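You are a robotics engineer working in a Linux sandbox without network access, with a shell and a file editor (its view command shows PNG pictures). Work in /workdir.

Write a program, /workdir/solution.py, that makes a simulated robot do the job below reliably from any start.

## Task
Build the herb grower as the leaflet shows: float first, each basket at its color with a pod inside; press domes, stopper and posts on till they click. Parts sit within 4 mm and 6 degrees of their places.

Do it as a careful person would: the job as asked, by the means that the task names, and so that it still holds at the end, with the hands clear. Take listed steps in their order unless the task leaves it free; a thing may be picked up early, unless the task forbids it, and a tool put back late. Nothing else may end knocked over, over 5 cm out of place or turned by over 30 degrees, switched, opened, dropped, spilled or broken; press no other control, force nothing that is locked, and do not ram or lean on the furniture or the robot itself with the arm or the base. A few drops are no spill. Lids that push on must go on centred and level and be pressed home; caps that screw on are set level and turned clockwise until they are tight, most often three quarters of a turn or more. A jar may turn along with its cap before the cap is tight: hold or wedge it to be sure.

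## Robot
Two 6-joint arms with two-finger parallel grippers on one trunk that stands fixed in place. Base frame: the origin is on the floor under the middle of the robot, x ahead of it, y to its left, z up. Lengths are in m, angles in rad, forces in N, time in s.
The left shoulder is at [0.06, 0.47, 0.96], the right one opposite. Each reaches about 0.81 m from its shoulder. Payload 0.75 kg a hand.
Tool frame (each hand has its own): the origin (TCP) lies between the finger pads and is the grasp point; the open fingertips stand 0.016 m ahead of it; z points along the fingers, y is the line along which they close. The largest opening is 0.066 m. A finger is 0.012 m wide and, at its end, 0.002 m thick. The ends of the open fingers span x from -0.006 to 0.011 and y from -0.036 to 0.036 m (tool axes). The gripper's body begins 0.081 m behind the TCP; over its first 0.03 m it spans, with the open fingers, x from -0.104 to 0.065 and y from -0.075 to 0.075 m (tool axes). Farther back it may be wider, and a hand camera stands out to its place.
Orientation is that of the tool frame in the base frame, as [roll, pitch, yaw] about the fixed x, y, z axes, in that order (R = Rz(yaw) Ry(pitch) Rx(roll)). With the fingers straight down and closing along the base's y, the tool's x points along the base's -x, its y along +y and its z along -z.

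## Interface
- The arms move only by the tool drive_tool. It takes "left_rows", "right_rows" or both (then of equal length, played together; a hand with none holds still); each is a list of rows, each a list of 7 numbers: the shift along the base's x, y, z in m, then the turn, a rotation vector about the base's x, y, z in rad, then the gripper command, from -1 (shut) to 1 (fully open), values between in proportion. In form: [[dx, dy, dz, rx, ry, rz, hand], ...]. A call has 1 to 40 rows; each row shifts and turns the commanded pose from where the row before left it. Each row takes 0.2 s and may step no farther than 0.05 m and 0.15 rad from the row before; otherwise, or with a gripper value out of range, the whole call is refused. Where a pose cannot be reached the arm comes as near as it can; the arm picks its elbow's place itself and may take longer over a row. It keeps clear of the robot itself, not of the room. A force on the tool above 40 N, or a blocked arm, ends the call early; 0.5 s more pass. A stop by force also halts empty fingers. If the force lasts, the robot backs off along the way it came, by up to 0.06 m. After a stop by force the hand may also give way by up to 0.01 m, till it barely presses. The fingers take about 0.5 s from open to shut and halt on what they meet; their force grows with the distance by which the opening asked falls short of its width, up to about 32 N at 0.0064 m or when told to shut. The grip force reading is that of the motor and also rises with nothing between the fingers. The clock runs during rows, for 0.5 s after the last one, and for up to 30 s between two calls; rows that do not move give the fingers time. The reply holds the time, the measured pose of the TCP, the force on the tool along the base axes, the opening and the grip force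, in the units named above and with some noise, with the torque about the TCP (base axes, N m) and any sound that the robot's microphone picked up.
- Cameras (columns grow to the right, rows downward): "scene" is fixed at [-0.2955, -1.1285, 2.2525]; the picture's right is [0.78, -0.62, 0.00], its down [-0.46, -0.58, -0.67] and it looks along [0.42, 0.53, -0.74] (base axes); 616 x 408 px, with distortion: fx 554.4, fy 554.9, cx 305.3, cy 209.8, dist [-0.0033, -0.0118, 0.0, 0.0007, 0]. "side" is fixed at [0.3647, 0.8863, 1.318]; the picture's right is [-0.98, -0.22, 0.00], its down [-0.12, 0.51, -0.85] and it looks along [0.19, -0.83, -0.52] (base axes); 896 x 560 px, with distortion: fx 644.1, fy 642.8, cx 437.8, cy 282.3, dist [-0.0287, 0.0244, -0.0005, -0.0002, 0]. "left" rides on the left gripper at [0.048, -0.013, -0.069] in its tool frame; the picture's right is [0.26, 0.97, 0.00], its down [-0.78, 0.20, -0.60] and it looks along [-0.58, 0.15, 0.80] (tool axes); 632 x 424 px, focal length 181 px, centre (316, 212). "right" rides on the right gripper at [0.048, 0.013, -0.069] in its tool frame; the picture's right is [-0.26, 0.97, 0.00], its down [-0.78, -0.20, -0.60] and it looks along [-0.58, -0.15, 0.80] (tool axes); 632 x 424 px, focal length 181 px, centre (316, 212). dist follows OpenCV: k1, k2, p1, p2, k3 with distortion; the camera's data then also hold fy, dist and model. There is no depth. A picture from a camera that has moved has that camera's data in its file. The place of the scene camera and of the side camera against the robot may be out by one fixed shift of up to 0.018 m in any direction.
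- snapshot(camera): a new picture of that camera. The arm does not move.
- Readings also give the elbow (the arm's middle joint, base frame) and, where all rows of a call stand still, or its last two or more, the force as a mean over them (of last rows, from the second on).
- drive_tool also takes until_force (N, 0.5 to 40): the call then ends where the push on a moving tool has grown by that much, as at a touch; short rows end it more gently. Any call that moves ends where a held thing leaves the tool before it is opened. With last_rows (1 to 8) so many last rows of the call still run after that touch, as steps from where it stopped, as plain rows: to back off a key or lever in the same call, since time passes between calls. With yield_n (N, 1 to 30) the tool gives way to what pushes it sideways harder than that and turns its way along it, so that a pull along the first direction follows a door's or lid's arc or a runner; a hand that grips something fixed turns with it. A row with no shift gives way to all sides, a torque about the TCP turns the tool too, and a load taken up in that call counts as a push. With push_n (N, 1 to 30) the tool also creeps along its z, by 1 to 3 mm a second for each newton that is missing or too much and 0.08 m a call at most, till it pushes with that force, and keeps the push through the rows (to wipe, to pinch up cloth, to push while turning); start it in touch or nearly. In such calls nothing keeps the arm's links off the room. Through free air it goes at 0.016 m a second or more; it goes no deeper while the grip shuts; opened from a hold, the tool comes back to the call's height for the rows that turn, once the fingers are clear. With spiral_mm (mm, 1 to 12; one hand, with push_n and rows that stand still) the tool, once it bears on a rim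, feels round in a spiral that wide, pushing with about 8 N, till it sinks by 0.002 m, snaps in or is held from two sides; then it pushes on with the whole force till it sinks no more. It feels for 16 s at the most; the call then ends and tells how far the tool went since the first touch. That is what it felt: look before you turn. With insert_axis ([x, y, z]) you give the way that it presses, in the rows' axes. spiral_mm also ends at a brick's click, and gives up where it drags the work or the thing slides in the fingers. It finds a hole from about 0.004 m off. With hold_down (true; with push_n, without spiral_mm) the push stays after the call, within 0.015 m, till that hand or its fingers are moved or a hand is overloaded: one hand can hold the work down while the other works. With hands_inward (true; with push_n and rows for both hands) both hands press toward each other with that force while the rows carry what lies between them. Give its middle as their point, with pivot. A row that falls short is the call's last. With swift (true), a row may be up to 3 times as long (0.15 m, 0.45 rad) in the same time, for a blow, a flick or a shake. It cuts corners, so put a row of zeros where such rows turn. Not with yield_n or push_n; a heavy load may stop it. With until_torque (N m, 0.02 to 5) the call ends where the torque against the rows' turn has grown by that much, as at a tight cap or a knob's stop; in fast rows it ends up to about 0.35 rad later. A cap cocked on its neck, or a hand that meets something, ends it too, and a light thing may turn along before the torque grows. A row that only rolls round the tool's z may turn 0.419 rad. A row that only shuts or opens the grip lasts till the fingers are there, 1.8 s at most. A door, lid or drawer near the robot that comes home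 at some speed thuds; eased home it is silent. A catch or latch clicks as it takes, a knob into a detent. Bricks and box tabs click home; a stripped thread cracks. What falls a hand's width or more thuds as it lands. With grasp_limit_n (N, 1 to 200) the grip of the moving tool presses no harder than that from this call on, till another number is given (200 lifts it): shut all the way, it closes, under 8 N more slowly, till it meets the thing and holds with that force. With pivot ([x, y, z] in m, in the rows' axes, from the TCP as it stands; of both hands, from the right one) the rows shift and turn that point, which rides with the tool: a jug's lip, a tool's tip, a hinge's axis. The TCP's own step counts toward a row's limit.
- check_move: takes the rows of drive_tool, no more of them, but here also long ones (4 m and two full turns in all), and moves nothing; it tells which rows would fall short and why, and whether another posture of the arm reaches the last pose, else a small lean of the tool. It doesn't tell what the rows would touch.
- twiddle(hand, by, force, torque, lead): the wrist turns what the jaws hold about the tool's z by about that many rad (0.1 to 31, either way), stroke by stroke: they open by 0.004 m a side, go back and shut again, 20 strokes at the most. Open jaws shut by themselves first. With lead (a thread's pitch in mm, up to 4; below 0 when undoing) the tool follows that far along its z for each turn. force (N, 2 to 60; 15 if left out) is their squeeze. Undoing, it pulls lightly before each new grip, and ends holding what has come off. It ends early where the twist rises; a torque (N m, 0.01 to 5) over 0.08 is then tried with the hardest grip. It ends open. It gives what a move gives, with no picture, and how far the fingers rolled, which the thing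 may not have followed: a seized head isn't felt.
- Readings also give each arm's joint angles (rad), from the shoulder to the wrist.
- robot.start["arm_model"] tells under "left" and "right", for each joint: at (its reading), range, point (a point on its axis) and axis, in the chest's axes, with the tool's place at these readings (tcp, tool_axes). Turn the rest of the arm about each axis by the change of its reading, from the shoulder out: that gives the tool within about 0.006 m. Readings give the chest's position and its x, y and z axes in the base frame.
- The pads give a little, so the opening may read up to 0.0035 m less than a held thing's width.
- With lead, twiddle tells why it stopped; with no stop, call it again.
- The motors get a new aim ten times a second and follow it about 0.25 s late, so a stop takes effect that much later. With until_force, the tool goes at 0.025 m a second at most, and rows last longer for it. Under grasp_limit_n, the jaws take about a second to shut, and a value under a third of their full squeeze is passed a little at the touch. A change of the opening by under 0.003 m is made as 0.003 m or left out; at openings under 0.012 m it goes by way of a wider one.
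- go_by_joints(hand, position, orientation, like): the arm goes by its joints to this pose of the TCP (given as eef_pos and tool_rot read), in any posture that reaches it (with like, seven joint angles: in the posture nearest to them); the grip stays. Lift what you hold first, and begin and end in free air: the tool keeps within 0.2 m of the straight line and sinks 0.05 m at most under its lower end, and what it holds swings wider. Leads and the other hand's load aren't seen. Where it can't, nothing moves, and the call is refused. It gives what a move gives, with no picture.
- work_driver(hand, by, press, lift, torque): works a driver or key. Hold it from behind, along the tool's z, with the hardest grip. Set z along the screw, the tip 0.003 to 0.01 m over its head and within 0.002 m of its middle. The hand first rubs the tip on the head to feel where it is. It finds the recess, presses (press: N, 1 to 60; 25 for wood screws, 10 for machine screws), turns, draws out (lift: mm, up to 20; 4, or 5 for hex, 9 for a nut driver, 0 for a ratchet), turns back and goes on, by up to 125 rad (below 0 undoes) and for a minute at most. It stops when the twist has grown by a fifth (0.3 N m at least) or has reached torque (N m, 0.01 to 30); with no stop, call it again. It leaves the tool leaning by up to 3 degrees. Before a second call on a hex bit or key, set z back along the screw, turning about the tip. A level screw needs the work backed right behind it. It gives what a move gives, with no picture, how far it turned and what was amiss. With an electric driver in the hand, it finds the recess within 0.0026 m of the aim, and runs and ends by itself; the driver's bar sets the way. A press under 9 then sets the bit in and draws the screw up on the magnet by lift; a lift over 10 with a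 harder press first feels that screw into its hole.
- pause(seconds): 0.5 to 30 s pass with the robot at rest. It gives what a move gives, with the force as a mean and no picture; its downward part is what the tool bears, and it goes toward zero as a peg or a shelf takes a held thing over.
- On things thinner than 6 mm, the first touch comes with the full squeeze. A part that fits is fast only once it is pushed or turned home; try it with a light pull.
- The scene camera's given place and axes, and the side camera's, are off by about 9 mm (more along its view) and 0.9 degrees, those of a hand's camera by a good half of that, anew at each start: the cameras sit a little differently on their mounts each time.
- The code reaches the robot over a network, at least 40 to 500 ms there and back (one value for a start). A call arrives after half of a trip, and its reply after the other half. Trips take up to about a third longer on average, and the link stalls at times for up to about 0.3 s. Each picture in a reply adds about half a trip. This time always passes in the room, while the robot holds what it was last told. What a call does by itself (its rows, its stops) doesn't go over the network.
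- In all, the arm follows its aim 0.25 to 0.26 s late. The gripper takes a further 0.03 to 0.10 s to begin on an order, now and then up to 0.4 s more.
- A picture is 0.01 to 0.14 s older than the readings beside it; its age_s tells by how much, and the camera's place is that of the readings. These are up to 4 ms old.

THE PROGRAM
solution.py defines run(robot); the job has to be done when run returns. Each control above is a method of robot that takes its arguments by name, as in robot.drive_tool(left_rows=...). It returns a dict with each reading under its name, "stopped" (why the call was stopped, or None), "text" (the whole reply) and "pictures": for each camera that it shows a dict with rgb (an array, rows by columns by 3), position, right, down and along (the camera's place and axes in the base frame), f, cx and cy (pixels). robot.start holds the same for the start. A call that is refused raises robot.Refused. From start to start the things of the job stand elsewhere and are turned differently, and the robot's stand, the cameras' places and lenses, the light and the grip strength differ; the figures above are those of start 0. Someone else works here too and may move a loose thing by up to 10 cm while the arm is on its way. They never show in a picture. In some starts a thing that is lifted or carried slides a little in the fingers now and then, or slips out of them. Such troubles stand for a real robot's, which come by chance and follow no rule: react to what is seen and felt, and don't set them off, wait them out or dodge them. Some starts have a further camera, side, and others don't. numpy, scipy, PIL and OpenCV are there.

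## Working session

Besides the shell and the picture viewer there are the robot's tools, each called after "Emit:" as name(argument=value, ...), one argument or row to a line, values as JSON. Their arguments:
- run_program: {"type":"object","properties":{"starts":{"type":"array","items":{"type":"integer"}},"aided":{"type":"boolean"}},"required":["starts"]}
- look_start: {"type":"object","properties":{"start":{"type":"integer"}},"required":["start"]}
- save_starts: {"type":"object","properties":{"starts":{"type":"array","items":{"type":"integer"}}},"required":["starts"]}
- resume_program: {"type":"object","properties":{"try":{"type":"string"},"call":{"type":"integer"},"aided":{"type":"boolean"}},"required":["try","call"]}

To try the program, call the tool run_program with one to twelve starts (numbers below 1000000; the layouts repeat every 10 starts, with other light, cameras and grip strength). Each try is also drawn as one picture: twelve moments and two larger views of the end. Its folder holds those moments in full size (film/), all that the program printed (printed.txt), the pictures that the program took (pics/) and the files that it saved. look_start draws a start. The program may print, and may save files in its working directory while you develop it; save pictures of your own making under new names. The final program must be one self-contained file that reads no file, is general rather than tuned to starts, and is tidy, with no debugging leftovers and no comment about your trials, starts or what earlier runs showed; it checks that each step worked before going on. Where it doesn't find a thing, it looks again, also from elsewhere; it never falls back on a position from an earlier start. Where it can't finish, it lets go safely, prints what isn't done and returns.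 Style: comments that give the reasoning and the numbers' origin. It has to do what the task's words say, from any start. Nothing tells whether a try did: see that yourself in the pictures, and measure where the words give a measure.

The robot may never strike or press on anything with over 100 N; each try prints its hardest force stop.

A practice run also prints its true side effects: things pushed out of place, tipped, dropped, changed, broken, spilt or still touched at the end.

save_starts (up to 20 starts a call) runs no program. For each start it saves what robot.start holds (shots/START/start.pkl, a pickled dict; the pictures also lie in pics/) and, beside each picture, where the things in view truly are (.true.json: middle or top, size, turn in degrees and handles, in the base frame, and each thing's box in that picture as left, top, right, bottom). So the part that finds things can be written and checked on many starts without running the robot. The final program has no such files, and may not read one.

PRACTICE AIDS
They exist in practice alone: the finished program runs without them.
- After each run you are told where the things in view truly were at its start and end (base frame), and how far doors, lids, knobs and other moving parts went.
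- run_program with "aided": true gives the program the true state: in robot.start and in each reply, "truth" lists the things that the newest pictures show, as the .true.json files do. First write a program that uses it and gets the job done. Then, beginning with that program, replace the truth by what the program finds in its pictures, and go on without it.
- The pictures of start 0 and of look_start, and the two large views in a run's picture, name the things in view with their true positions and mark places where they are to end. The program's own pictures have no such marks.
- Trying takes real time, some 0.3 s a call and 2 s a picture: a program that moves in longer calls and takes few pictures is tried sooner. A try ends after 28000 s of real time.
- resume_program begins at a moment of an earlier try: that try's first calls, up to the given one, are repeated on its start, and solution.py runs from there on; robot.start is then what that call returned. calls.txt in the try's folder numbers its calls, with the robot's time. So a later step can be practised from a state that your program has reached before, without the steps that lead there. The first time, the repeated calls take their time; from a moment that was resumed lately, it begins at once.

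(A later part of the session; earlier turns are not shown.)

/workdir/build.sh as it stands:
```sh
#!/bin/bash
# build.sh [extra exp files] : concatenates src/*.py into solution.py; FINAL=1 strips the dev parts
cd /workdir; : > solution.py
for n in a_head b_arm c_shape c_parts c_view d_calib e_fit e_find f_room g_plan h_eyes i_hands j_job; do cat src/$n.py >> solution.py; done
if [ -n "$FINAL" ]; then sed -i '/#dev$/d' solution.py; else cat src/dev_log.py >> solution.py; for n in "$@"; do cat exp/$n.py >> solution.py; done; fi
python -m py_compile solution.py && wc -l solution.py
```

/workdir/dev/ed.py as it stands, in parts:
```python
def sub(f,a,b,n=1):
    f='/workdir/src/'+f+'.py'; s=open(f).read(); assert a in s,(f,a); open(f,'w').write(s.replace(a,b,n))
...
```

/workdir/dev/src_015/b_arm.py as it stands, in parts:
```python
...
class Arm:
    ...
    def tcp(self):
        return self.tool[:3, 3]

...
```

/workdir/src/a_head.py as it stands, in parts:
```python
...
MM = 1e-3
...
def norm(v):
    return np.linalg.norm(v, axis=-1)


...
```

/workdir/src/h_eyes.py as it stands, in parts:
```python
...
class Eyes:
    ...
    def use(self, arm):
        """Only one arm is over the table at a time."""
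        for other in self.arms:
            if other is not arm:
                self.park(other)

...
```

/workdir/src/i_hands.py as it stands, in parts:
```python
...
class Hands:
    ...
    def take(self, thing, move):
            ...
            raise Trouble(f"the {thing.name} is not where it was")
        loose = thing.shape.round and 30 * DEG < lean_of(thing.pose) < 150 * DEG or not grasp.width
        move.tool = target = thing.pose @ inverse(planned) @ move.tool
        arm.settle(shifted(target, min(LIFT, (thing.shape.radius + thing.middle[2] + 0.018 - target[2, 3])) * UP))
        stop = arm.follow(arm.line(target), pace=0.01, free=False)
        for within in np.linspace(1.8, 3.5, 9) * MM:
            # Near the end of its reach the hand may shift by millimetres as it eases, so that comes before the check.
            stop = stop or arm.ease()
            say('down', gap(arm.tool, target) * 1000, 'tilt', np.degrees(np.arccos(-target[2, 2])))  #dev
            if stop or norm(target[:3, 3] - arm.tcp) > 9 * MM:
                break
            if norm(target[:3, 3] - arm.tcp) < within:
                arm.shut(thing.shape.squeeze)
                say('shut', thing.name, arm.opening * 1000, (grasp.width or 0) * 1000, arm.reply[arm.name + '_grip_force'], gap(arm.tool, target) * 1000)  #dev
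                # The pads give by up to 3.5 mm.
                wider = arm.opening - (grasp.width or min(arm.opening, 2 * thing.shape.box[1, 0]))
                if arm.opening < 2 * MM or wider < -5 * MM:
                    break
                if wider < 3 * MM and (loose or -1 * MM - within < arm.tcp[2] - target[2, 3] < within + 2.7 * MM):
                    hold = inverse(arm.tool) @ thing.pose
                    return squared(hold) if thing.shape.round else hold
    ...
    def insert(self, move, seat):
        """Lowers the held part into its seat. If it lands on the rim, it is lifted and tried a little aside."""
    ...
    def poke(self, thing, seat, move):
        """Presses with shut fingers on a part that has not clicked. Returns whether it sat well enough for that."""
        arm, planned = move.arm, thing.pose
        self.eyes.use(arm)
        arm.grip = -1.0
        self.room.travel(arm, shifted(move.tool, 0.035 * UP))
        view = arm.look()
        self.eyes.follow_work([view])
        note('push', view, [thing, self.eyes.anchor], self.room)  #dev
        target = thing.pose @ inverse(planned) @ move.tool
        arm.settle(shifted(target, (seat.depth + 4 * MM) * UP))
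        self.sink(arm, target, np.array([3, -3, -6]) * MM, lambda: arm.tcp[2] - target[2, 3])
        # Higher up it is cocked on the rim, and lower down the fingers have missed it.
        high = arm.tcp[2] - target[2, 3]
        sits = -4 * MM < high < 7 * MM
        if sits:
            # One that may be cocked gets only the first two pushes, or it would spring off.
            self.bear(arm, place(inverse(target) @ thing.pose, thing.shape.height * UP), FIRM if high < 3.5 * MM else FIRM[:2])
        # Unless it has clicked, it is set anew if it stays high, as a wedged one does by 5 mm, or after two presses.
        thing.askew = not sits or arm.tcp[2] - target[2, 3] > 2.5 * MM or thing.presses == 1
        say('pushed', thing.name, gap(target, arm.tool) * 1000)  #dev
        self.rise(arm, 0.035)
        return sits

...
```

```bash
cd /workdir && awk '$1>=95 && $1<=203' runs/017_start317/out.txt | grep -v "inspect\|confirm dome\|confirm pod" | cut -c1-150 | tail -42; awk '$1>=449 && $1<=520' runs/017_start317/out.txt | cut -c1-150 | head -30; cat src/g_plan.py | head -150
```

```text
100 locate red basket 0.73 0.75 lean 1.31 [ 486.7 -200.8  779.1] 
100 locate float 0.71 0.64 lean 90.6 [564.4  68.2 752.9] 
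100 locate stopper 0.92 0.81 lean 2.9 [474.4  -6.7 758.1] 
100 locate pod 0.86 0.51 lean 0.09 [ 513.9 -124.6  771.2] 
100 locate pod 0.79 0.55 lean 0.22 [ 671.  -139.2  770.7] 
100 locate pod 0.84 0.44 lean 0.93 [412.2 -56.1 770.6] 
100 locate pod 0.85 0.43 lean 0.69 [ 460.5 -121.4  770.9] 
100 locate small tray 0.77 0.89 lean 0.19 [ 525.4 -109.   765.1] 
100 locate dome 0.46 0.83 lean 3.84 [663.4 -33.1 764.2] 
100 locate dome 0.41 0.82 lean 7.17 [564.5 -65.5 761.3] 
100 locate dome 0.38 0.86 lean 5.35 [487.2 -63.8 762.7] 
100 locate dome 0.52 0.44 lean 6.38 [352.  -73.8 763. ] 
100 locate large tray 0.78 0.72 lean 0.09 [522.9 528.1 751.7] 
100 locate post 0.82 0.3 lean 0.22 [475.5 422.1 834.1] 
100 locate post 0.81 0.3 lean 0.04 [575.4 424.8 835.2] 
100 recalibrated [[ -4.7   1.2   0.8  -4.4   2.3  28.3  -2.2  -5.2   1.5  -1.7   2.7  -2.    0.   -1.1   0.9]
100 labels {'green': array([91.,  0.,  0.,  0.]), 'purple': array([ 0., 91.,  0.,  0.]), 'yellow': array([ 0.,  0., 93.,  0.]), 'red': array([ 0.,  0.
100   [19] stock
100 ===== float
144 locate trough 0.9 0.71 lean 0.07 [502.9 203.1 772.5] [ 0.1 -0.8  0.6]
144 pull? worst 2.07 0.88 [-40.  20.   0.   0.   0.   0.]
155 confirm trough 0.74 1 [-0.9 -0.8  2.1] [0.  0.  0.3]
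155 locate float 0.8 0.81 lean 100.27 [565.2  68.1 748.6] [ 0.8  0.4 -5.1]
155 confirm stopper 0.92 0.81 [-0.2 -0.1  0.4] [ 0.   0.  -0.2]
155 pick float left 6.72
160 confirm float 0.79 0.62 [0.6 0.3 0.1] [ 1.4 -0.  -1. ]
160   [24] hover
168 down [-0.4  0.3 -1.3  0.1  4.1 -1.5] tilt 31.26
171 shut float 25.7 27.0 15.8 [-0.5  0.5 -1.7  4.7  5.5 -3.1]
173 in hand float 0 0.81 0.43 first 0.81 0.43 [-0.5 -0.2 -0.3] [0.3 6.6 0.9] w 25.7
173   [25] held
173 picked float askew False False -1.3 0.81
173 place float left False 5.78
184 in hand float 0 0.84 0.57 first 0.84 0.57 [-0.1 -0.3 -0.2] [0.2 8.4 0.6] w 25.7
184   [26] held
188 lower 3.0 3.93 [-0.9 -0.1  3.9 -1.1  1.1 -0.5] [1.2, -2.5, 3.6]
189 lower -2.5 1.93 [ 0.8 -1.3  1.9 -3.  -4.  -0.7] [-6.5, 9.1, 8.7]
189 set down [ 0.8 -1.3  1.9 -3.  -4.  -0.7] [407.7 117.7 752.2]
195 confirm float 0.85 0.64 [-0.7 -0.9 -0.1] [-0.3  0.6  1.6]
195   [27] set down
202 locate float 0.74 0.83 lean 96.97 [377.7  84.8 750.5] [-0.8 -0.6 -1.7]
202 pick float left 5.87
449 shut float 6.6 7.4 26.8 [-0.4  1.  -2.8  0.3  3.2  3.3]
452 in hand float 0 0.52 0.14 first 0.52 0.14 [ 0.4 -0.3  0.5] [-0.1 -0.2 -0.2] w 6.6
452   [43] held
452 picked float askew False False -0.8 0.52
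452 place float left False 4.04
463 in hand float 0 0.62 0.07 first 0.62 0.07 [ 0.9 -0.2  0.3] [-0.1 -0.5 -0.2] w 6.5
463   [44] held
467 lower 3.0 1.29 [-2.2  0.6  1.3  1.5  9.3 -1. ] [-8.7, 1.9, 4.3]
469 lower -2.5 1.38 [ 0.1 -0.   1.4 -1.7  4.3  5.4] [-10.1, 3.2, 10.6]
469 set down [ 0.1 -0.   1.4 -1.7  4.3  5.4] [362.  328.  738.9]
474 confirm float hidden
474   [45] set down
483 locate float 0.92 0.74 lean 0.02 [362.4 328.  781.3] [0.5 0.3 0.5]
483   [47] inspect
483   [47] inspect
483 pick float left 1.67
488 confirm float 0.85 0.5 [-0.2  0.2  0. ] [ 0.   0.  -0.1]
488   [48] hover
495 down [ 1.1 -0.2 -0.3  1.3  1.2 -0.3] tilt 20.0
498 shut float 6.6 7.4 26.9 [ 1.  -0.1 -0.5  0.8 -0.7 -0.1]
500 in hand float 0 0.79 0.38 first 0.79 0.38 [ 0.6 -0.2  0.4] [-0.4 -0.5 -0.1] w 6.6
500   [49] held
500 picked float askew False False -0.8 0.79
500 place float left True 1.46
511 in hand float 0 0.85 0.25 first 0.85 0.25 [ 0.6 -0.2  0.4] [-0.3 -0.1 -0.1] w 6.6
511   [50] held
511 confirm trough 0.75 1 [0.3 1.3 0.1] [ 0.   0.  -0.7]
511   [50] line up
516 above (0, 0) [-0.6 -0.1 41.2  0.4  0.6  0.4] tilt 20.15
518 lower 28.0 27.7 [-0.3  0.7 27.7  3.9  2.9  2.7] [2.5, -0.8, 4.5]


# ---------------------------------------------------------------- planning

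LIFT = 0.055                # a straight lift that frees any part from its rack, cup or socket
CARRY = 0.8                 # the cost of one more pick and place; a tilt of 40 degrees costs 1
SEAT_COUNTS = 2.5           # a tilt weighs more at the seat, where a millimetre matters


def strain(arm, T, lift=LIFT):
    """How awkward tool poses are for the arm, the lift from them included; infinite out of reach.
    With the elbow bent by less than 1 rad, the hand's height begins to scatter from call to call."""
    near = norm(T[..., :3, 3] - HAND * T[..., :3, 2] - arm.shoulder) < norm(UPPER_ARM) + FOREARM
    slack, elbow, q = np.zeros(near.shape), np.zeros(near.shape), arm.ik(T[near])
    slack[near], elbow[near] = np.minimum(arm.slack(q), arm.slack(arm.ik(shifted(T[near], lift * UP)))), q[:, 2]
    tilt = np.arccos(np.clip(-T[..., 2, 2], -1, 1))
    return np.where(slack > 0, (tilt / (40 * DEG)) ** 2 + 4 * np.maximum(0.15 - slack, 0) + 0.7 * np.maximum(1 - elbow, 0), np.inf)


def tool_poses(shape, poses, grasps):
    """The tool's pose for each pose of a thing, each grasp, and each turn that leaves the thing the same."""
    turns = pose(R=turn(2, HEADINGS if shape.round else [0.0]))
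    return np.asarray(poses)[:, None, None] @ (turns @ np.array([grasp.pose for grasp in grasps])[:, None])


class Move:
    """A pick or a placing: the arm, its grasp, the tool's pose, and the cost of the whole route."""

    def __init__(self, arm, grasp, tool, cost, last):
        self.arm, self.grasp, self.tool, self.cost, self.last = arm, grasp, tool, cost, last


class Planner:
    """Neither arm reaches everything, and a grasp that suits a lying part does not suit its seat. So a
    part may be set down on the way and taken anew, also by the other arm."""

    def __init__(self, room, arms):
        self.room, self.arms, self.chance = room, arms, np.random.default_rng(0)

    @property
    def trays(self):
        return [thing for thing in self.room.things if thing.shape in (SMALL_TRAY, LARGE_TRAY)]

    def on_table(self, points, margin):
        """The table is sure to be under the trays and between them."""
        sides = ConvexHull(np.vstack([carry(tray.pose, tray.shape.skin)[:, :2] for tray in self.trays])).equations
        return (points[..., :2] @ sides[:, :2].T + sides[:, 2]).max(-1) < -margin

    def rests(self, thing):
        """Free, level places for a thing, standing and, unless it stands already, lying."""
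        shape, room = thing.shape, self.room
        spots = grid((0.25, -0.6), (0.75, 0.6), room.table, 0.016).reshape(-1, 3)
        spots = spots[self.on_table(spots, 0.005)]
        ways = [] if shape is POST else [(0, 0, 1)]             # a post would topple off its pin
        if lean_of(thing.pose) > 30 * DEG or shape is POST:
            ways += [(lean, yaw, 9) for lean, _ in shape.rests[1:2] if lean < 2 for yaw in HEADINGS[::3]]
        if not shape.round:
            ways = [(0, yaw, 9) for yaw in HEADINGS[::2]]
        poses = []
        for lean, yaw, every in ways:
            skin = carry(shape.resting(0 * UP, lean, yaw), shape.skin[::len(shape.skin) // 40 + 1])
            foot = spots[::every, None] + (skin + 8 * MM * unit(skin * [1, 1, 0])) * [1, 1, 0]
            on_tray = np.any([tray.distance(foot + 4 * MM * UP) < 0 for tray in self.trays], axis=0)
            level = spots[::every] + 8 * MM * UP * on_tray[:, :1]
            raised = level[:, None] + np.maximum(skin, [-1, -1, 12 * MM])
            free = (on_tray.all(1) | ~on_tray.any(1)) & (room.distance(raised, [thing]).min(1) > 10 * MM)
            poses += [shape.resting(spot, lean, yaw) for spot in level[free]]
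        return poses

    def crowding(self, arm, T, opening, thing):
        """How near the open hand comes to other things at tool poses and on its way down to them.
        The fingertips are meant to end close above the support, so they need room only higher up."""
        heights, wanted = np.array([2, 6, 20, LIFT / MM]) * MM, np.array([1, 8, 12, 12]) * MM
        clearance = self.room.clearance(arm, arm.ik(shifted(T[:, None], heights[:, None] * UP)), opening, [thing])
        return np.where(clearance.min(1) > -2.5 * MM, 1.5 * np.maximum(1 - clearance / wanted, 0).max(1), np.inf)

    def next_move(self, thing, goal):
        """The first move of the cheapest route to the goal: the pick, or if the thing is in a hand, the placing."""
        holder = next((arm for arm in self.arms if arm.held is thing), None)
        grasps = thing.shape.grasps + ([Grasp(inverse(holder.hold), 0, holder.took.grasp.opening)] if holder else [])
        poses = [thing.pose, goal] + self.rests(thing)
        tools = tool_poses(thing.shape, poses, grasps)
        # Costs by place, arm, grasp and turn.
        costs = np.stack([strain(arm, tools) for arm in self.arms], 1) + np.array([grasp.cost for grasp in grasps])[:, None]
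        costs[1] *= SEAT_COUNTS
        costs[0] += 0.4 * np.array([not thing.seen_by(arm) for arm in self.arms])[:, None, None]
        costs[np.isnan(costs)] = np.inf
        checked = np.zeros(costs.shape[:3], bool)
        if holder:
            own = self.arms.index(holder), -1
            placing = costs[(slice(None), *own)].copy()
            if np.isinf(placing[1]).all():      # it has shifted in the fingers, and half the lift will have to do
                placing[1] = SEAT_COUNTS * strain(holder, tools[1, -1], LIFT / 2)
            costs[0], costs[:, :, -1], checked[0] = np.inf, np.inf, True
            costs[(slice(None), *own)], costs[(0, *own)] = placing, 0
            costs[(1, *own)] += np.inf if thing.askew else 0
        # Telling what the hand would touch is slow, so it is done only along the best route so far.
        while True:
            route, total = cheapest(costs.min(-1) + 0.15 * ~checked)
            if not route:
                raise Trouble(f"no arm can take the {thing.name} to its place")
            todo = [step for step in route if not checked[step]]
            if not todo:
                n, a, k = step = route[1 if holder else 0]
                return Move(self.arms[a], grasps[k], tools[n, k, costs[step].argmin()], total, route[1][0] == 1)
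            for n, a, k in todo:
                some = np.isfinite(costs[n, a, k])
                costs[n, a, k, some] += self.crowding(self.arms[a], tools[n, k, some], grasps[k].opening, thing)
                checked[n, a, k] = True

    def improvise(self, thing, arm):
        """A pick for a round thing that no usual grasp gets at, by a random search that narrows down on
        the best. The fingers may stand askew to its axis, since they square it as they close."""
        outward = np.arctan2(*(thing.middle - arm.shoulder)[1::-1]) / DEG
        # A height on the axis, where that lies in the tool frame, heading, tilt, roll, and the opening.
        # The axis stays midway between the fingers, or the first to touch would roll the thing out of reach.
        low = np.array([5, -1, -1.5, 9, outward - 45, 0, -100, 20])
        high = np.array([thing.shape.height / MM - 4, 6, 1.5, 16, outward + 45, 65, 100, 66])
        x = self.chance.uniform(low, high, (20000, 8))
        for narrowing in 0.08 * 0.85 ** np.arange(14):
            x[:, 7] = np.round(x[:, 7] / 3) * 3
            R = tool_axes(x[:, 4] * DEG, x[:, 5] * DEG) @ turn(2, x[:, 6] * DEG)
            T = pose(carry(thing.pose, x[:, :1] * MM * UP) - (R @ x[:, 1:4, None])[..., 0] * MM, R)
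            skew, awkward = np.abs(R[:, :, 1] @ thing.pose[:3, 2]), strain(arm, T)
            room = np.full(len(x), -np.inf)
            for opening in np.unique(x[:, 7]):
                some = np.isfinite(awkward) & (skew < 0.45) & (x[:, 7] == opening)
                if some.any():
                    room[some] = np.min([self.room.clearance(arm, arm.ik(shifted(T[some], height * UP)), opening * MM)
                                         for height in (0.5 * MM, 20 * MM)], axis=0) / MM
            best = np.argsort(awkward + 3 * skew + 0.5 * x[:, 3] - np.minimum(room, 3.5))[:60]
            T, room, opening = T[best[0]], room[best[0]], x[best[0], 7] * MM
            x = np.vstack([x[best], np.repeat(x[best], 25, 0) + self.chance.normal(size=(1500, 8)) * (high - low) * narrowing])
            x = np.clip(x, low, high)
        say('improvise', thing.name, x[0].round(0), round(room, 1))  #dev
        return Move(arm, Grasp(inverse(thing.pose) @ T, None, opening), T, 10, False) if room > -2 else None

    def pick(self, thing, goal):
        try:
            return self.next_move(thing, goal)
        except Trouble:
            if not thing.shape.round:
                raise
        for arm in sorted(self.arms, key=lambda arm: norm(arm.shoulder - thing.middle)):
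            move = self.improvise(thing, arm)
            if move:
                return move
        raise Trouble(f"no hand can get at the {thing.name}")

    def rolling(self, basket, arm):
```

```bash
cd /workdir && awk '$1>=1305 && $1<=1400' runs/017_start309/out.txt | grep -v "inspect\|confirm pod" | cut -c1-150 | head -50; awk '$1>=1620 && $1<=1680' runs/017_start309/out.txt | grep -v "inspect\|confirm pod" | cut -c1-150 | head -30;  awk '$1>=670 && $1<=700' runs/017_start307/out.txt | grep -v "inspect\|confirm pod" | cut -c1-150 | head; awk '$1>=1020 && $1<=1052' runs/017_start317/out.txt | grep -v "inspect\|confirm pod" | cut -c1-150 | head; awk '$1>=1080 && $1<=1112' runs/017_start319/out.txt | grep -v "inspect\|confirm pod" | cut -c1-150 | head -20
```

```text
1306 lower -2.5 0.2 [-0.   0.4  0.2  1.9 -1.8  3.1] [-12.1, -13.2, 8.4]
1306 set down [-0.   0.4  0.2  1.9 -1.8  3.1] [410.  -56.  739.7]
1311 confirm dome 0.77 1 [ 0.5 -0.4 -0. ] [-0.  -0.   0.5]
1311   [160] set down
1311 pick dome left 3.22
1325 locate dome 0.8 0.84 lean 3.57 [412.3 -54.9 757.4] [1.5 1.2 1. ]
1325 confirm stopper 0.94 0.89 [-0.1  0.3 -0.1] [ 0.   0.  -0.4]
1325 pick dome left 2.83
1335 confirm dome 0.76 1 [-1.3 -0.2  0.1] [0.  0.  0.1]
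1335   [163] hover
1340 down [-1.4  4.1 -9.8  3.2 16.3 28.3] tilt 10.0
1343 TROUBLE the fingers did not close well on the dome
1352 locate dome 0.63 0.87 lean 3.75 [412.  -54.8 758.5] [1.  0.3 1.1]
1352 confirm stopper 0.93 0.86 [-0.3 -0.1 -0.6] [ 0.   0.  -0.4]
1352 pick dome left 3.05
1360 confirm dome 0.74 1 [-0.8 -0.1  0. ] [0. 0. 0.]
1360   [166] hover
1365 down [ -0.9   4.9 -11.   18.3  17.   25.4] tilt 10.0
1368 TROUBLE the fingers did not close well on the dome
1377 locate dome 0.7 0.86 lean 2.75 [411.3 -54.3 760.1] [0.1 0.7 1.7]
1377 confirm stopper 0.94 0.87 [0.2 0.3 0.5] [ 0.   0.  -0.3]
1377 pick dome left 2.13
1382 confirm dome 0.78 1 [-0.4 -0.1  0. ] [0.  0.  0.9]
1382   [169] hover
1388 down [ 3.  -0.6  1.8 -4.  -9.6  7.4] tilt 10.0
1391 down [-0.   0.  -1.4  1.2 -1.1  1.4] tilt 10.0
1392 shut dome 40.1 41.0 32.4 [-0.2 -1.3 -2.  -2.  -1.9  1.5]
1394 in hand dome 0 0.7 0.47 first 0.7 0.47 [1.  0.3 0.7] [ 1.9  0.4 -0.2] w 40.1
1394   [170] held
1394 picked dome askew False False -0.9 0.7
1394 place dome left True 0.97
1400 in hand dome 0 0.69 0.29 first 0.69 0.29 [1.2 0.2 1. ] [-0.2  0.5  0.2] w 40.1
1400   [171] held
1400 confirm deck 0.85 1 [-0.1  1.   1. ] [-0.   0.  -0.4]
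1400 confirm purple basket 0.91 0.8 [0.7 0.4 0. ] [-0.  -0.  -1.4]
1400   [171] line up
1633 locate dome 0.8 0.86 lean 1.92 [411.7 -53.4 757.5] [ 1.9 -1.   1.2]
1633 confirm stopper 0.94 0.88 [-0.1 -0.1  0.1] [ 0.   0.  -0.4]
1633 pick dome left 1.92
1639 confirm dome 0.78 1 [ 0.3 -0.3  0.1] [ 0.   0.  -0.4]
1639   [194] hover
1646 down [ -1.5   3.7 -10.3   8.3   1.3   1.9] tilt 10.0
1649 TROUBLE the fingers did not close well on the dome
1656 locate dome 0.82 0.79 lean 3.73 [412.9 -53.7 757.4] [ 1.   0.  -0.1]
1656 confirm stopper 0.94 0.9 [ 0.2  0.1 -0.1] [ 0.   0.  -0.4]
1656 pick dome left 1.92
1661 confirm dome 0.78 1 [-0.1 -0.6  0. ] [ 0.   0.  -0.1]
1661   [197] hover
1665 down [-0.5  1.  -2.5  0.8  1.7 -4.3] tilt 10.0
1668 down [ 0.3  0.9  0.3  5.6  1.8 -3. ] tilt 10.0
1669 shut dome 40.3 41.0 31.6 [ 0.   1.3  0.3  9.7  4.6 -2.9]
1671 in hand dome 0 0.67 0.45 first 0.67 0.45 [0.6 0.5 0. ] [ 0.5  0.3 -0.1] w 40.3
1671   [198] held
1671 picked dome askew False False -0.7 0.67
1671 place dome left True 0.99
1677 in hand dome 0 0.63 0.41 first 0.63 0.41 [ 0.1 -0.1  0.1] [ 0.5  0.4 -0.2] w 40.3
1677   [199] held
1677 confirm deck 0.92 1 [0.  0.7 1.1] [-0.   0.   0.6]
1677 confirm red basket 0.92 0.79 [-0.3 -0.5 -0. ] [-0.  -0.  -1.3]
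1677   [199] line up
677 locate yellow basket 0.92 0.82 lean 76.48 [ 730.7 -260.   757.7] [-0.3 -0.  -0.6]
677 pick yellow basket right 6.9
684 confirm yellow basket 0.89 0.72 [-0.2 -0.6  0.1] [-0.8 -0.   1. ]
684   [84] hover
691 down [-3.4 -2.5 -7.2 -6.2 10.7 -4.1] tilt 28.03
694 down [ -4.   -1.8 -10.5  -3.3   9.2  -1.7] tilt 28.03
697 TROUBLE the fingers did not close well on the yellow basket
1021 down [-1.4 -0.6 -2.4 -1.1 10.4 -4.3] tilt 40.34
1024 down [-1.3 -1.8 -3.3 -6.   6.7 -1.8] tilt 40.34
1027 down [-0.4 -2.9 -2.5 -1.5  9.5 -4.9] tilt 40.34
1029 down [-1.7 -3.4 -4.9 -2.9  8.6 -2.5] tilt 40.34
1032 down [-1.2 -2.8 -3.5 -3.9  9.5  1.5] tilt 40.34
1035 down [-1.4 -3.3 -3.9 -4.3 11.7 -7.2] tilt 40.34
1038 down [-0.7 -3.6 -3.7 -7.4  6.1 -3.3] tilt 40.34
1041 down [-1.1 -2.6 -3.3 -5.   6.4  3.9] tilt 40.34
1044 down [-0.6 -2.5 -3.5 -1.5  4.6  0.4] tilt 40.34
1050 TROUBLE the fingers did not close well on the yellow basket
1083 locate pod 0.91 0.59 lean 0.89 [443.8 -23.9 763.8] [0.9 0.2 1.1]
1083 confirm stopper 0.16 0.0 [ 0.6 -3.   2.8] [0. 0. 0.]
1083 pick pod left 1.64
1096   [109] hover
1104 down [ 0.8 -1.7  3.  -3.7 -4.3 -2. ] tilt 10.0
1107 down [-3.2  2.9 -7.9  8.5  7.7 -2.3] tilt 10.0
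1111 TROUBLE the fingers did not close well on the pod
```

```bash
cd /workdir && python - <<'E'
import sys; sys.path.insert(0,'dev')
from ed import *
sub('i_hands','''            if stop or norm(target[:3, 3] - arm.tcp) > 9 * MM:
                break
            if norm(target[:3, 3] - arm.tcp) < within:
''','''            # Beside a lying thing the fingertips may meet the table a little early, which does no harm.
            off = norm((target[:3, 3] - arm.tcp) * [1, 1, 0.55 if loose and arm.tcp[2] > target[2, 3] else 1])
            if stop or off > 9 * MM:
                break
            if off < within:
''')
sub('i_hands','''        arm, planned = move.arm, thing.pose
        self.eyes.use(arm)
        arm.grip = -1.0''','''        arm, planned, clicks = move.arm, thing.pose, move.arm.clicks
        self.eyes.use(arm)
        arm.grip = -1.0''')
sub('i_hands','''        if sits:
            # One that''','''        if sits and arm.clicks == clicks:
            # One that''')
sub('i_hands',"np.degrees(np.arccos(-target[2, 2])))  #dev\n            # Beside","np.degrees(np.arccos(min(1, -target[2, 2]))))  #dev\n            # Beside")
E
cat src/b_arm.py | sed -n 100,253p; awk '$1>=1865 && $1<=1895' runs/017_start309/out.txt | cut -c1-150
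```

```text
        torque = 0
        for joint, middle, weight in ((1, (self.shoulder + elbow) / 2, 7.8), (2, (elbow + wrist) / 2, 7.8),
                                      (5, place(T, [0, 0, -0.11]), 8.8)):
            moment = (np.cross(middle[..., None, :] - points, -weight * UP) * axes).sum(-1)
            torque = torque + moment * (np.arange(6) <= joint)
        load = self.give(q, -self.held.shape.weight * UP) if self.held else 0
        return SAG_PER_TORQUE * torque + load, LEAD + LEAD_PER_TORQUE * np.abs(torque)

    # -- readings

    def take_reading(self, reply):
        self.reply = reply
        # The position reading is finer than the joints', the joints' turn finer than the angles'.
        joints = np.delete(reply[self.name + "_joint angles"], 2)
        self.read = self.ik(pose(reply[self.name + "_eef_pos"] + self.errors[12:], self.fk(joints)[:3, :3]))
        self.opening = reply[self.name + "_grip_width"]
        if self.held:
            self.held.pose = self.tool @ self.hold

    @property
    def q(self):
        return self.read + self.errors[:6]

    @property
    def tool(self):
        return self.fk(self.q)

    @property
    def tcp(self):
        return self.tool[:3, 3]

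    def listen(self, reply):
        self.clicks += bool(re.search("heard:.*(snap|click)", reply["text"]))
        return reply

    def look(self):
        self.picture = picture = self.listen(self.robot.snapshot(camera=self.name))["pictures"][self.name]
        axes = Rotation.from_matrix(np.transpose([picture["right"], picture["down"], picture["along"]])).as_matrix()
        stated = pose(picture["position"], axes) @ inverse(self.stated_mount)
        # The camera's stated place is the freshest reading there is, but for a fixed shift.
        self.camera_shifts.append(stated[:3, 3] - self.reply[self.name + "_eef_pos"])
        return View(self, picture, self.ik(shifted(stated, self.errors[12:] - np.median(self.camera_shifts, 0))))

    def imagine(self, T):
        """The view from another tool pose, to tell what it would show; its pixels mean nothing."""
        return View(self, self.picture, self.ik(T) - self.errors[:6])

    # -- commands

    def lose_command(self):
        """Rows count from the robot's last command, which it does not tell. At first and after a
        stop it is only known to be near the tool; the next moves show where."""
        self.command = self.read - self.rest(self.read)[0]
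        self.command_variance = 20.0            # in units of one move's own scatter, squared
        self.drag = np.zeros(6)                 # which way each joint was last pulled, -1 to 1

    def send(self, commands, grip=None, **options):
        """Plays joint commands, one a row, with a new grip from the second row on. Returns the text
        of what ended the call early, if anything."""
        poses = [self.fk(self.command)]
        for T in self.fk(commands):
            last = poses[-1]
            step = gap(last, T)
            pieces = int(max(norm(step[:3]) / 0.048, norm(step[3:]) / 0.145)) + 1
            poses += [nudged(last, step * k / pieces) for k in range(1, pieces + 1)]
        poses = np.array(poses)
        rows = np.c_[gap(poses[:-1], poses[1:]).round(7), np.full(len(poses) - 1, self.grip)]
        if grip is not None:
            rows[1:, 6] = self.grip = grip
        self.command = commands[-1]
        for part in np.array_split(rows, (len(rows) + 39) // 40):
            reply = self.listen(self.robot.drive_tool(**{self.name + "_rows": part.tolist()}, **options))
            self.take_reading(reply)
            if reply["stopped"] or "out of reach" in reply["text"]:
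                self.lose_command()
                return reply["stopped"] or "out of reach"
        return None

    def paced(self, start, path, pace):
        """A path cut into rows of pace metres, easing in and out."""
        path = np.vstack([start, path])
        steps = gap(self.fk(path[:-1]), self.fk(path[1:]))
        length = np.r_[0, np.cumsum(np.maximum(norm(steps[:, :3]), 0.33 * norm(steps[:, 3:])) + 1e-9)]
        marks = [0.0]
        while marks[-1] < length[-1]:
            done = marks[-1]
            marks.append(done + min(pace, 5 * MM + 1.2 * done, 2 * MM + 0.55 * (length[-1] - done)))
        return np.transpose([np.interp(marks[1:], length, angles) for angles in path.T])

    def follow(self, *paths, pace=0.03, free=True, push=0):
        """Runs along paths of joint angles, each joint's command leading by its friction. In free air
        the place where the arm comes to rest corrects the idea of where the command lies. push adds
        to the commands, to press."""
        rows = self.q[None]
        for path in paths:
            rows = np.vstack([rows, self.paced(rows[-1], path, pace)])
        rows = rows - self.errors[:6]
        # A joint turns round only for more than 1 mrad, which is about the noise of its reading.
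        drags, turning = [], rows[0]
        for row in rows[1:]:
            moved = (np.abs(row - turning) > 1e-3) | ((row - turning) * self.drag > 0) & (np.abs(self.drag) == 1)
            self.drag = np.where(moved, np.sign(row - turning), self.drag)
            turning = np.where(moved, row, turning)
            drags.append(self.drag)
        sag, lead = self.rest(rows[1:])
        commands = rows[1:] - sag + lead * np.array(drags) + push
        start = self.read
        stop = self.send(np.vstack([commands, commands[-1]]))
        if free and not stop:
            # Only a joint that did move tells where its command is; one that stuck only bounds it.
            miss = self.read - rows[-1]
            slid = ((self.read - start) * self.drag > 1.5e-3) | (miss * self.drag < 0)
            beyond = miss - np.clip(miss, lead[-1] * (self.drag - 1), lead[-1] * (self.drag + 1))
            gain = self.command_variance / (self.command_variance + 1)
            self.command = self.command + gain * np.where(slid, miss, beyond)
            self.command_variance = gain + 0.04
        return stop

    def line(self, target, start=None):
        """Joint angles along the straight way to a tool pose."""
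        start = self.tool if start is None else start
        step = gap(start, target)
        count = int(max(norm(step[:3]) / 0.005, norm(step[3:]) / 0.03)) + 1
        return self.ik(nudged(start, step * np.linspace(0, 1, count + 1)[1:, None]))

    def swing(self, q, start=None):
        """Joint angles along the way that turns each joint evenly."""
        start = self.q if start is None else start
        return np.linspace(start, q, int(np.abs(q - start).max() / 0.025) + 2)[1:]

    def settle(self, target, within=1.0 * MM, tries=3):
        """Corrects the last millimetres to a pose in free air. Each move scatters by 0.7 mm."""
        for _ in range(tries):
            miss = gap(self.tool, target)
            if norm(miss[:2]) < within and abs(miss[2]) < 2 * within and norm(miss[3:]) < 12 * within:
                break
            self.follow(self.line(target), pace=0.008)

    def press(self, over, force, at):
        """Bears down with a force, at a point of the tool frame, keeping over a pose. The joints'
        commands run ahead by just what that force bends them, so that nothing pushes sideways."""
        target = shifted(over, (self.tcp[2] - over[2, 3] - 1.5 * MM) * UP)
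        return self.follow(self.line(target), pace=1 * MM, free=False, push=self.give(self.q, -force * UP, at))

    def ease(self, grip=None, **options):
        """Takes the joints' commands back to where friction alone holds the arm still."""
        self.drag = np.zeros(6)
        return self.send(np.tile(self.read - self.rest(self.read)[0], (4, 1)), grip, **options)

    def set_opening(self, width):
        self.ease(float(np.clip(2 * width / FULL_OPENING - 1, -1, 1)))

    def shut(self, force):
        self.ease(-1.0, grasp_limit_n=force)
1871 confirm deck 0.95 1 [-0.6  0.6  1.3] [-0.  -0.   0.2]
1871 find post False 2.2 0.88 [362.5  35.6 776.8] [ 0.3 -0.1 57.3]
1871   [218] measure
1871   [218] measure
1871 seated? post [-0.2  0.3  3.5] 0.28 [-0.1  0.1]
1877 confirm post 0.89 0.3 [ 0.2 -0.2 -0.1] [0.1 0.2 0.2]
1877   [219] hover
1882 down [-0.6 -0.6  0.8 -2.  -1.4 -3.1] tilt 4.58
1883 shut post 7.4 8.4 31.5 [-0.6 -0.7  0.8 -2.5 -0.6 -3. ]
1885 press 6 [-0.6  1.  -0.  -3.9 -5.1 -0.3] [9.2, -11.3, 7.0] 7.4
1887 press 11 [-0.3 -1.1 -0.3  1.9  2.6 -0.8] [-5.3, 7.1, 12.6] 7.4
1888 press 16 [-1.5  2.  -0.6  2.4  5.4  1.4] [5.5, -8.0, 18.5] 7.4
1889    ! 927 heard: snap | stopped in row 3 (left hand): the force on the tool passed its limit at 40 N (the readings are from after the stop); the c
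1889 press 21 [-1.4  1.2 -4.5  4.7  3.8  3.7] [-0.8, 1.0, 0.5] 7.4
1890 pushed post [-0.6  2.1 -1.1  1.6  7.5  7.5]
1895 ===== post
```

```bash
cd /workdir && ./build.sh && timeout 500 python dev/fake2.py 23 2>&1 | tail -2
```

```text
2528 solution.py
14 pull? worst 0.3 0.3 [-0. -0.  0.  0.  0.  0.]
23 sim 1942 cpu 29
```

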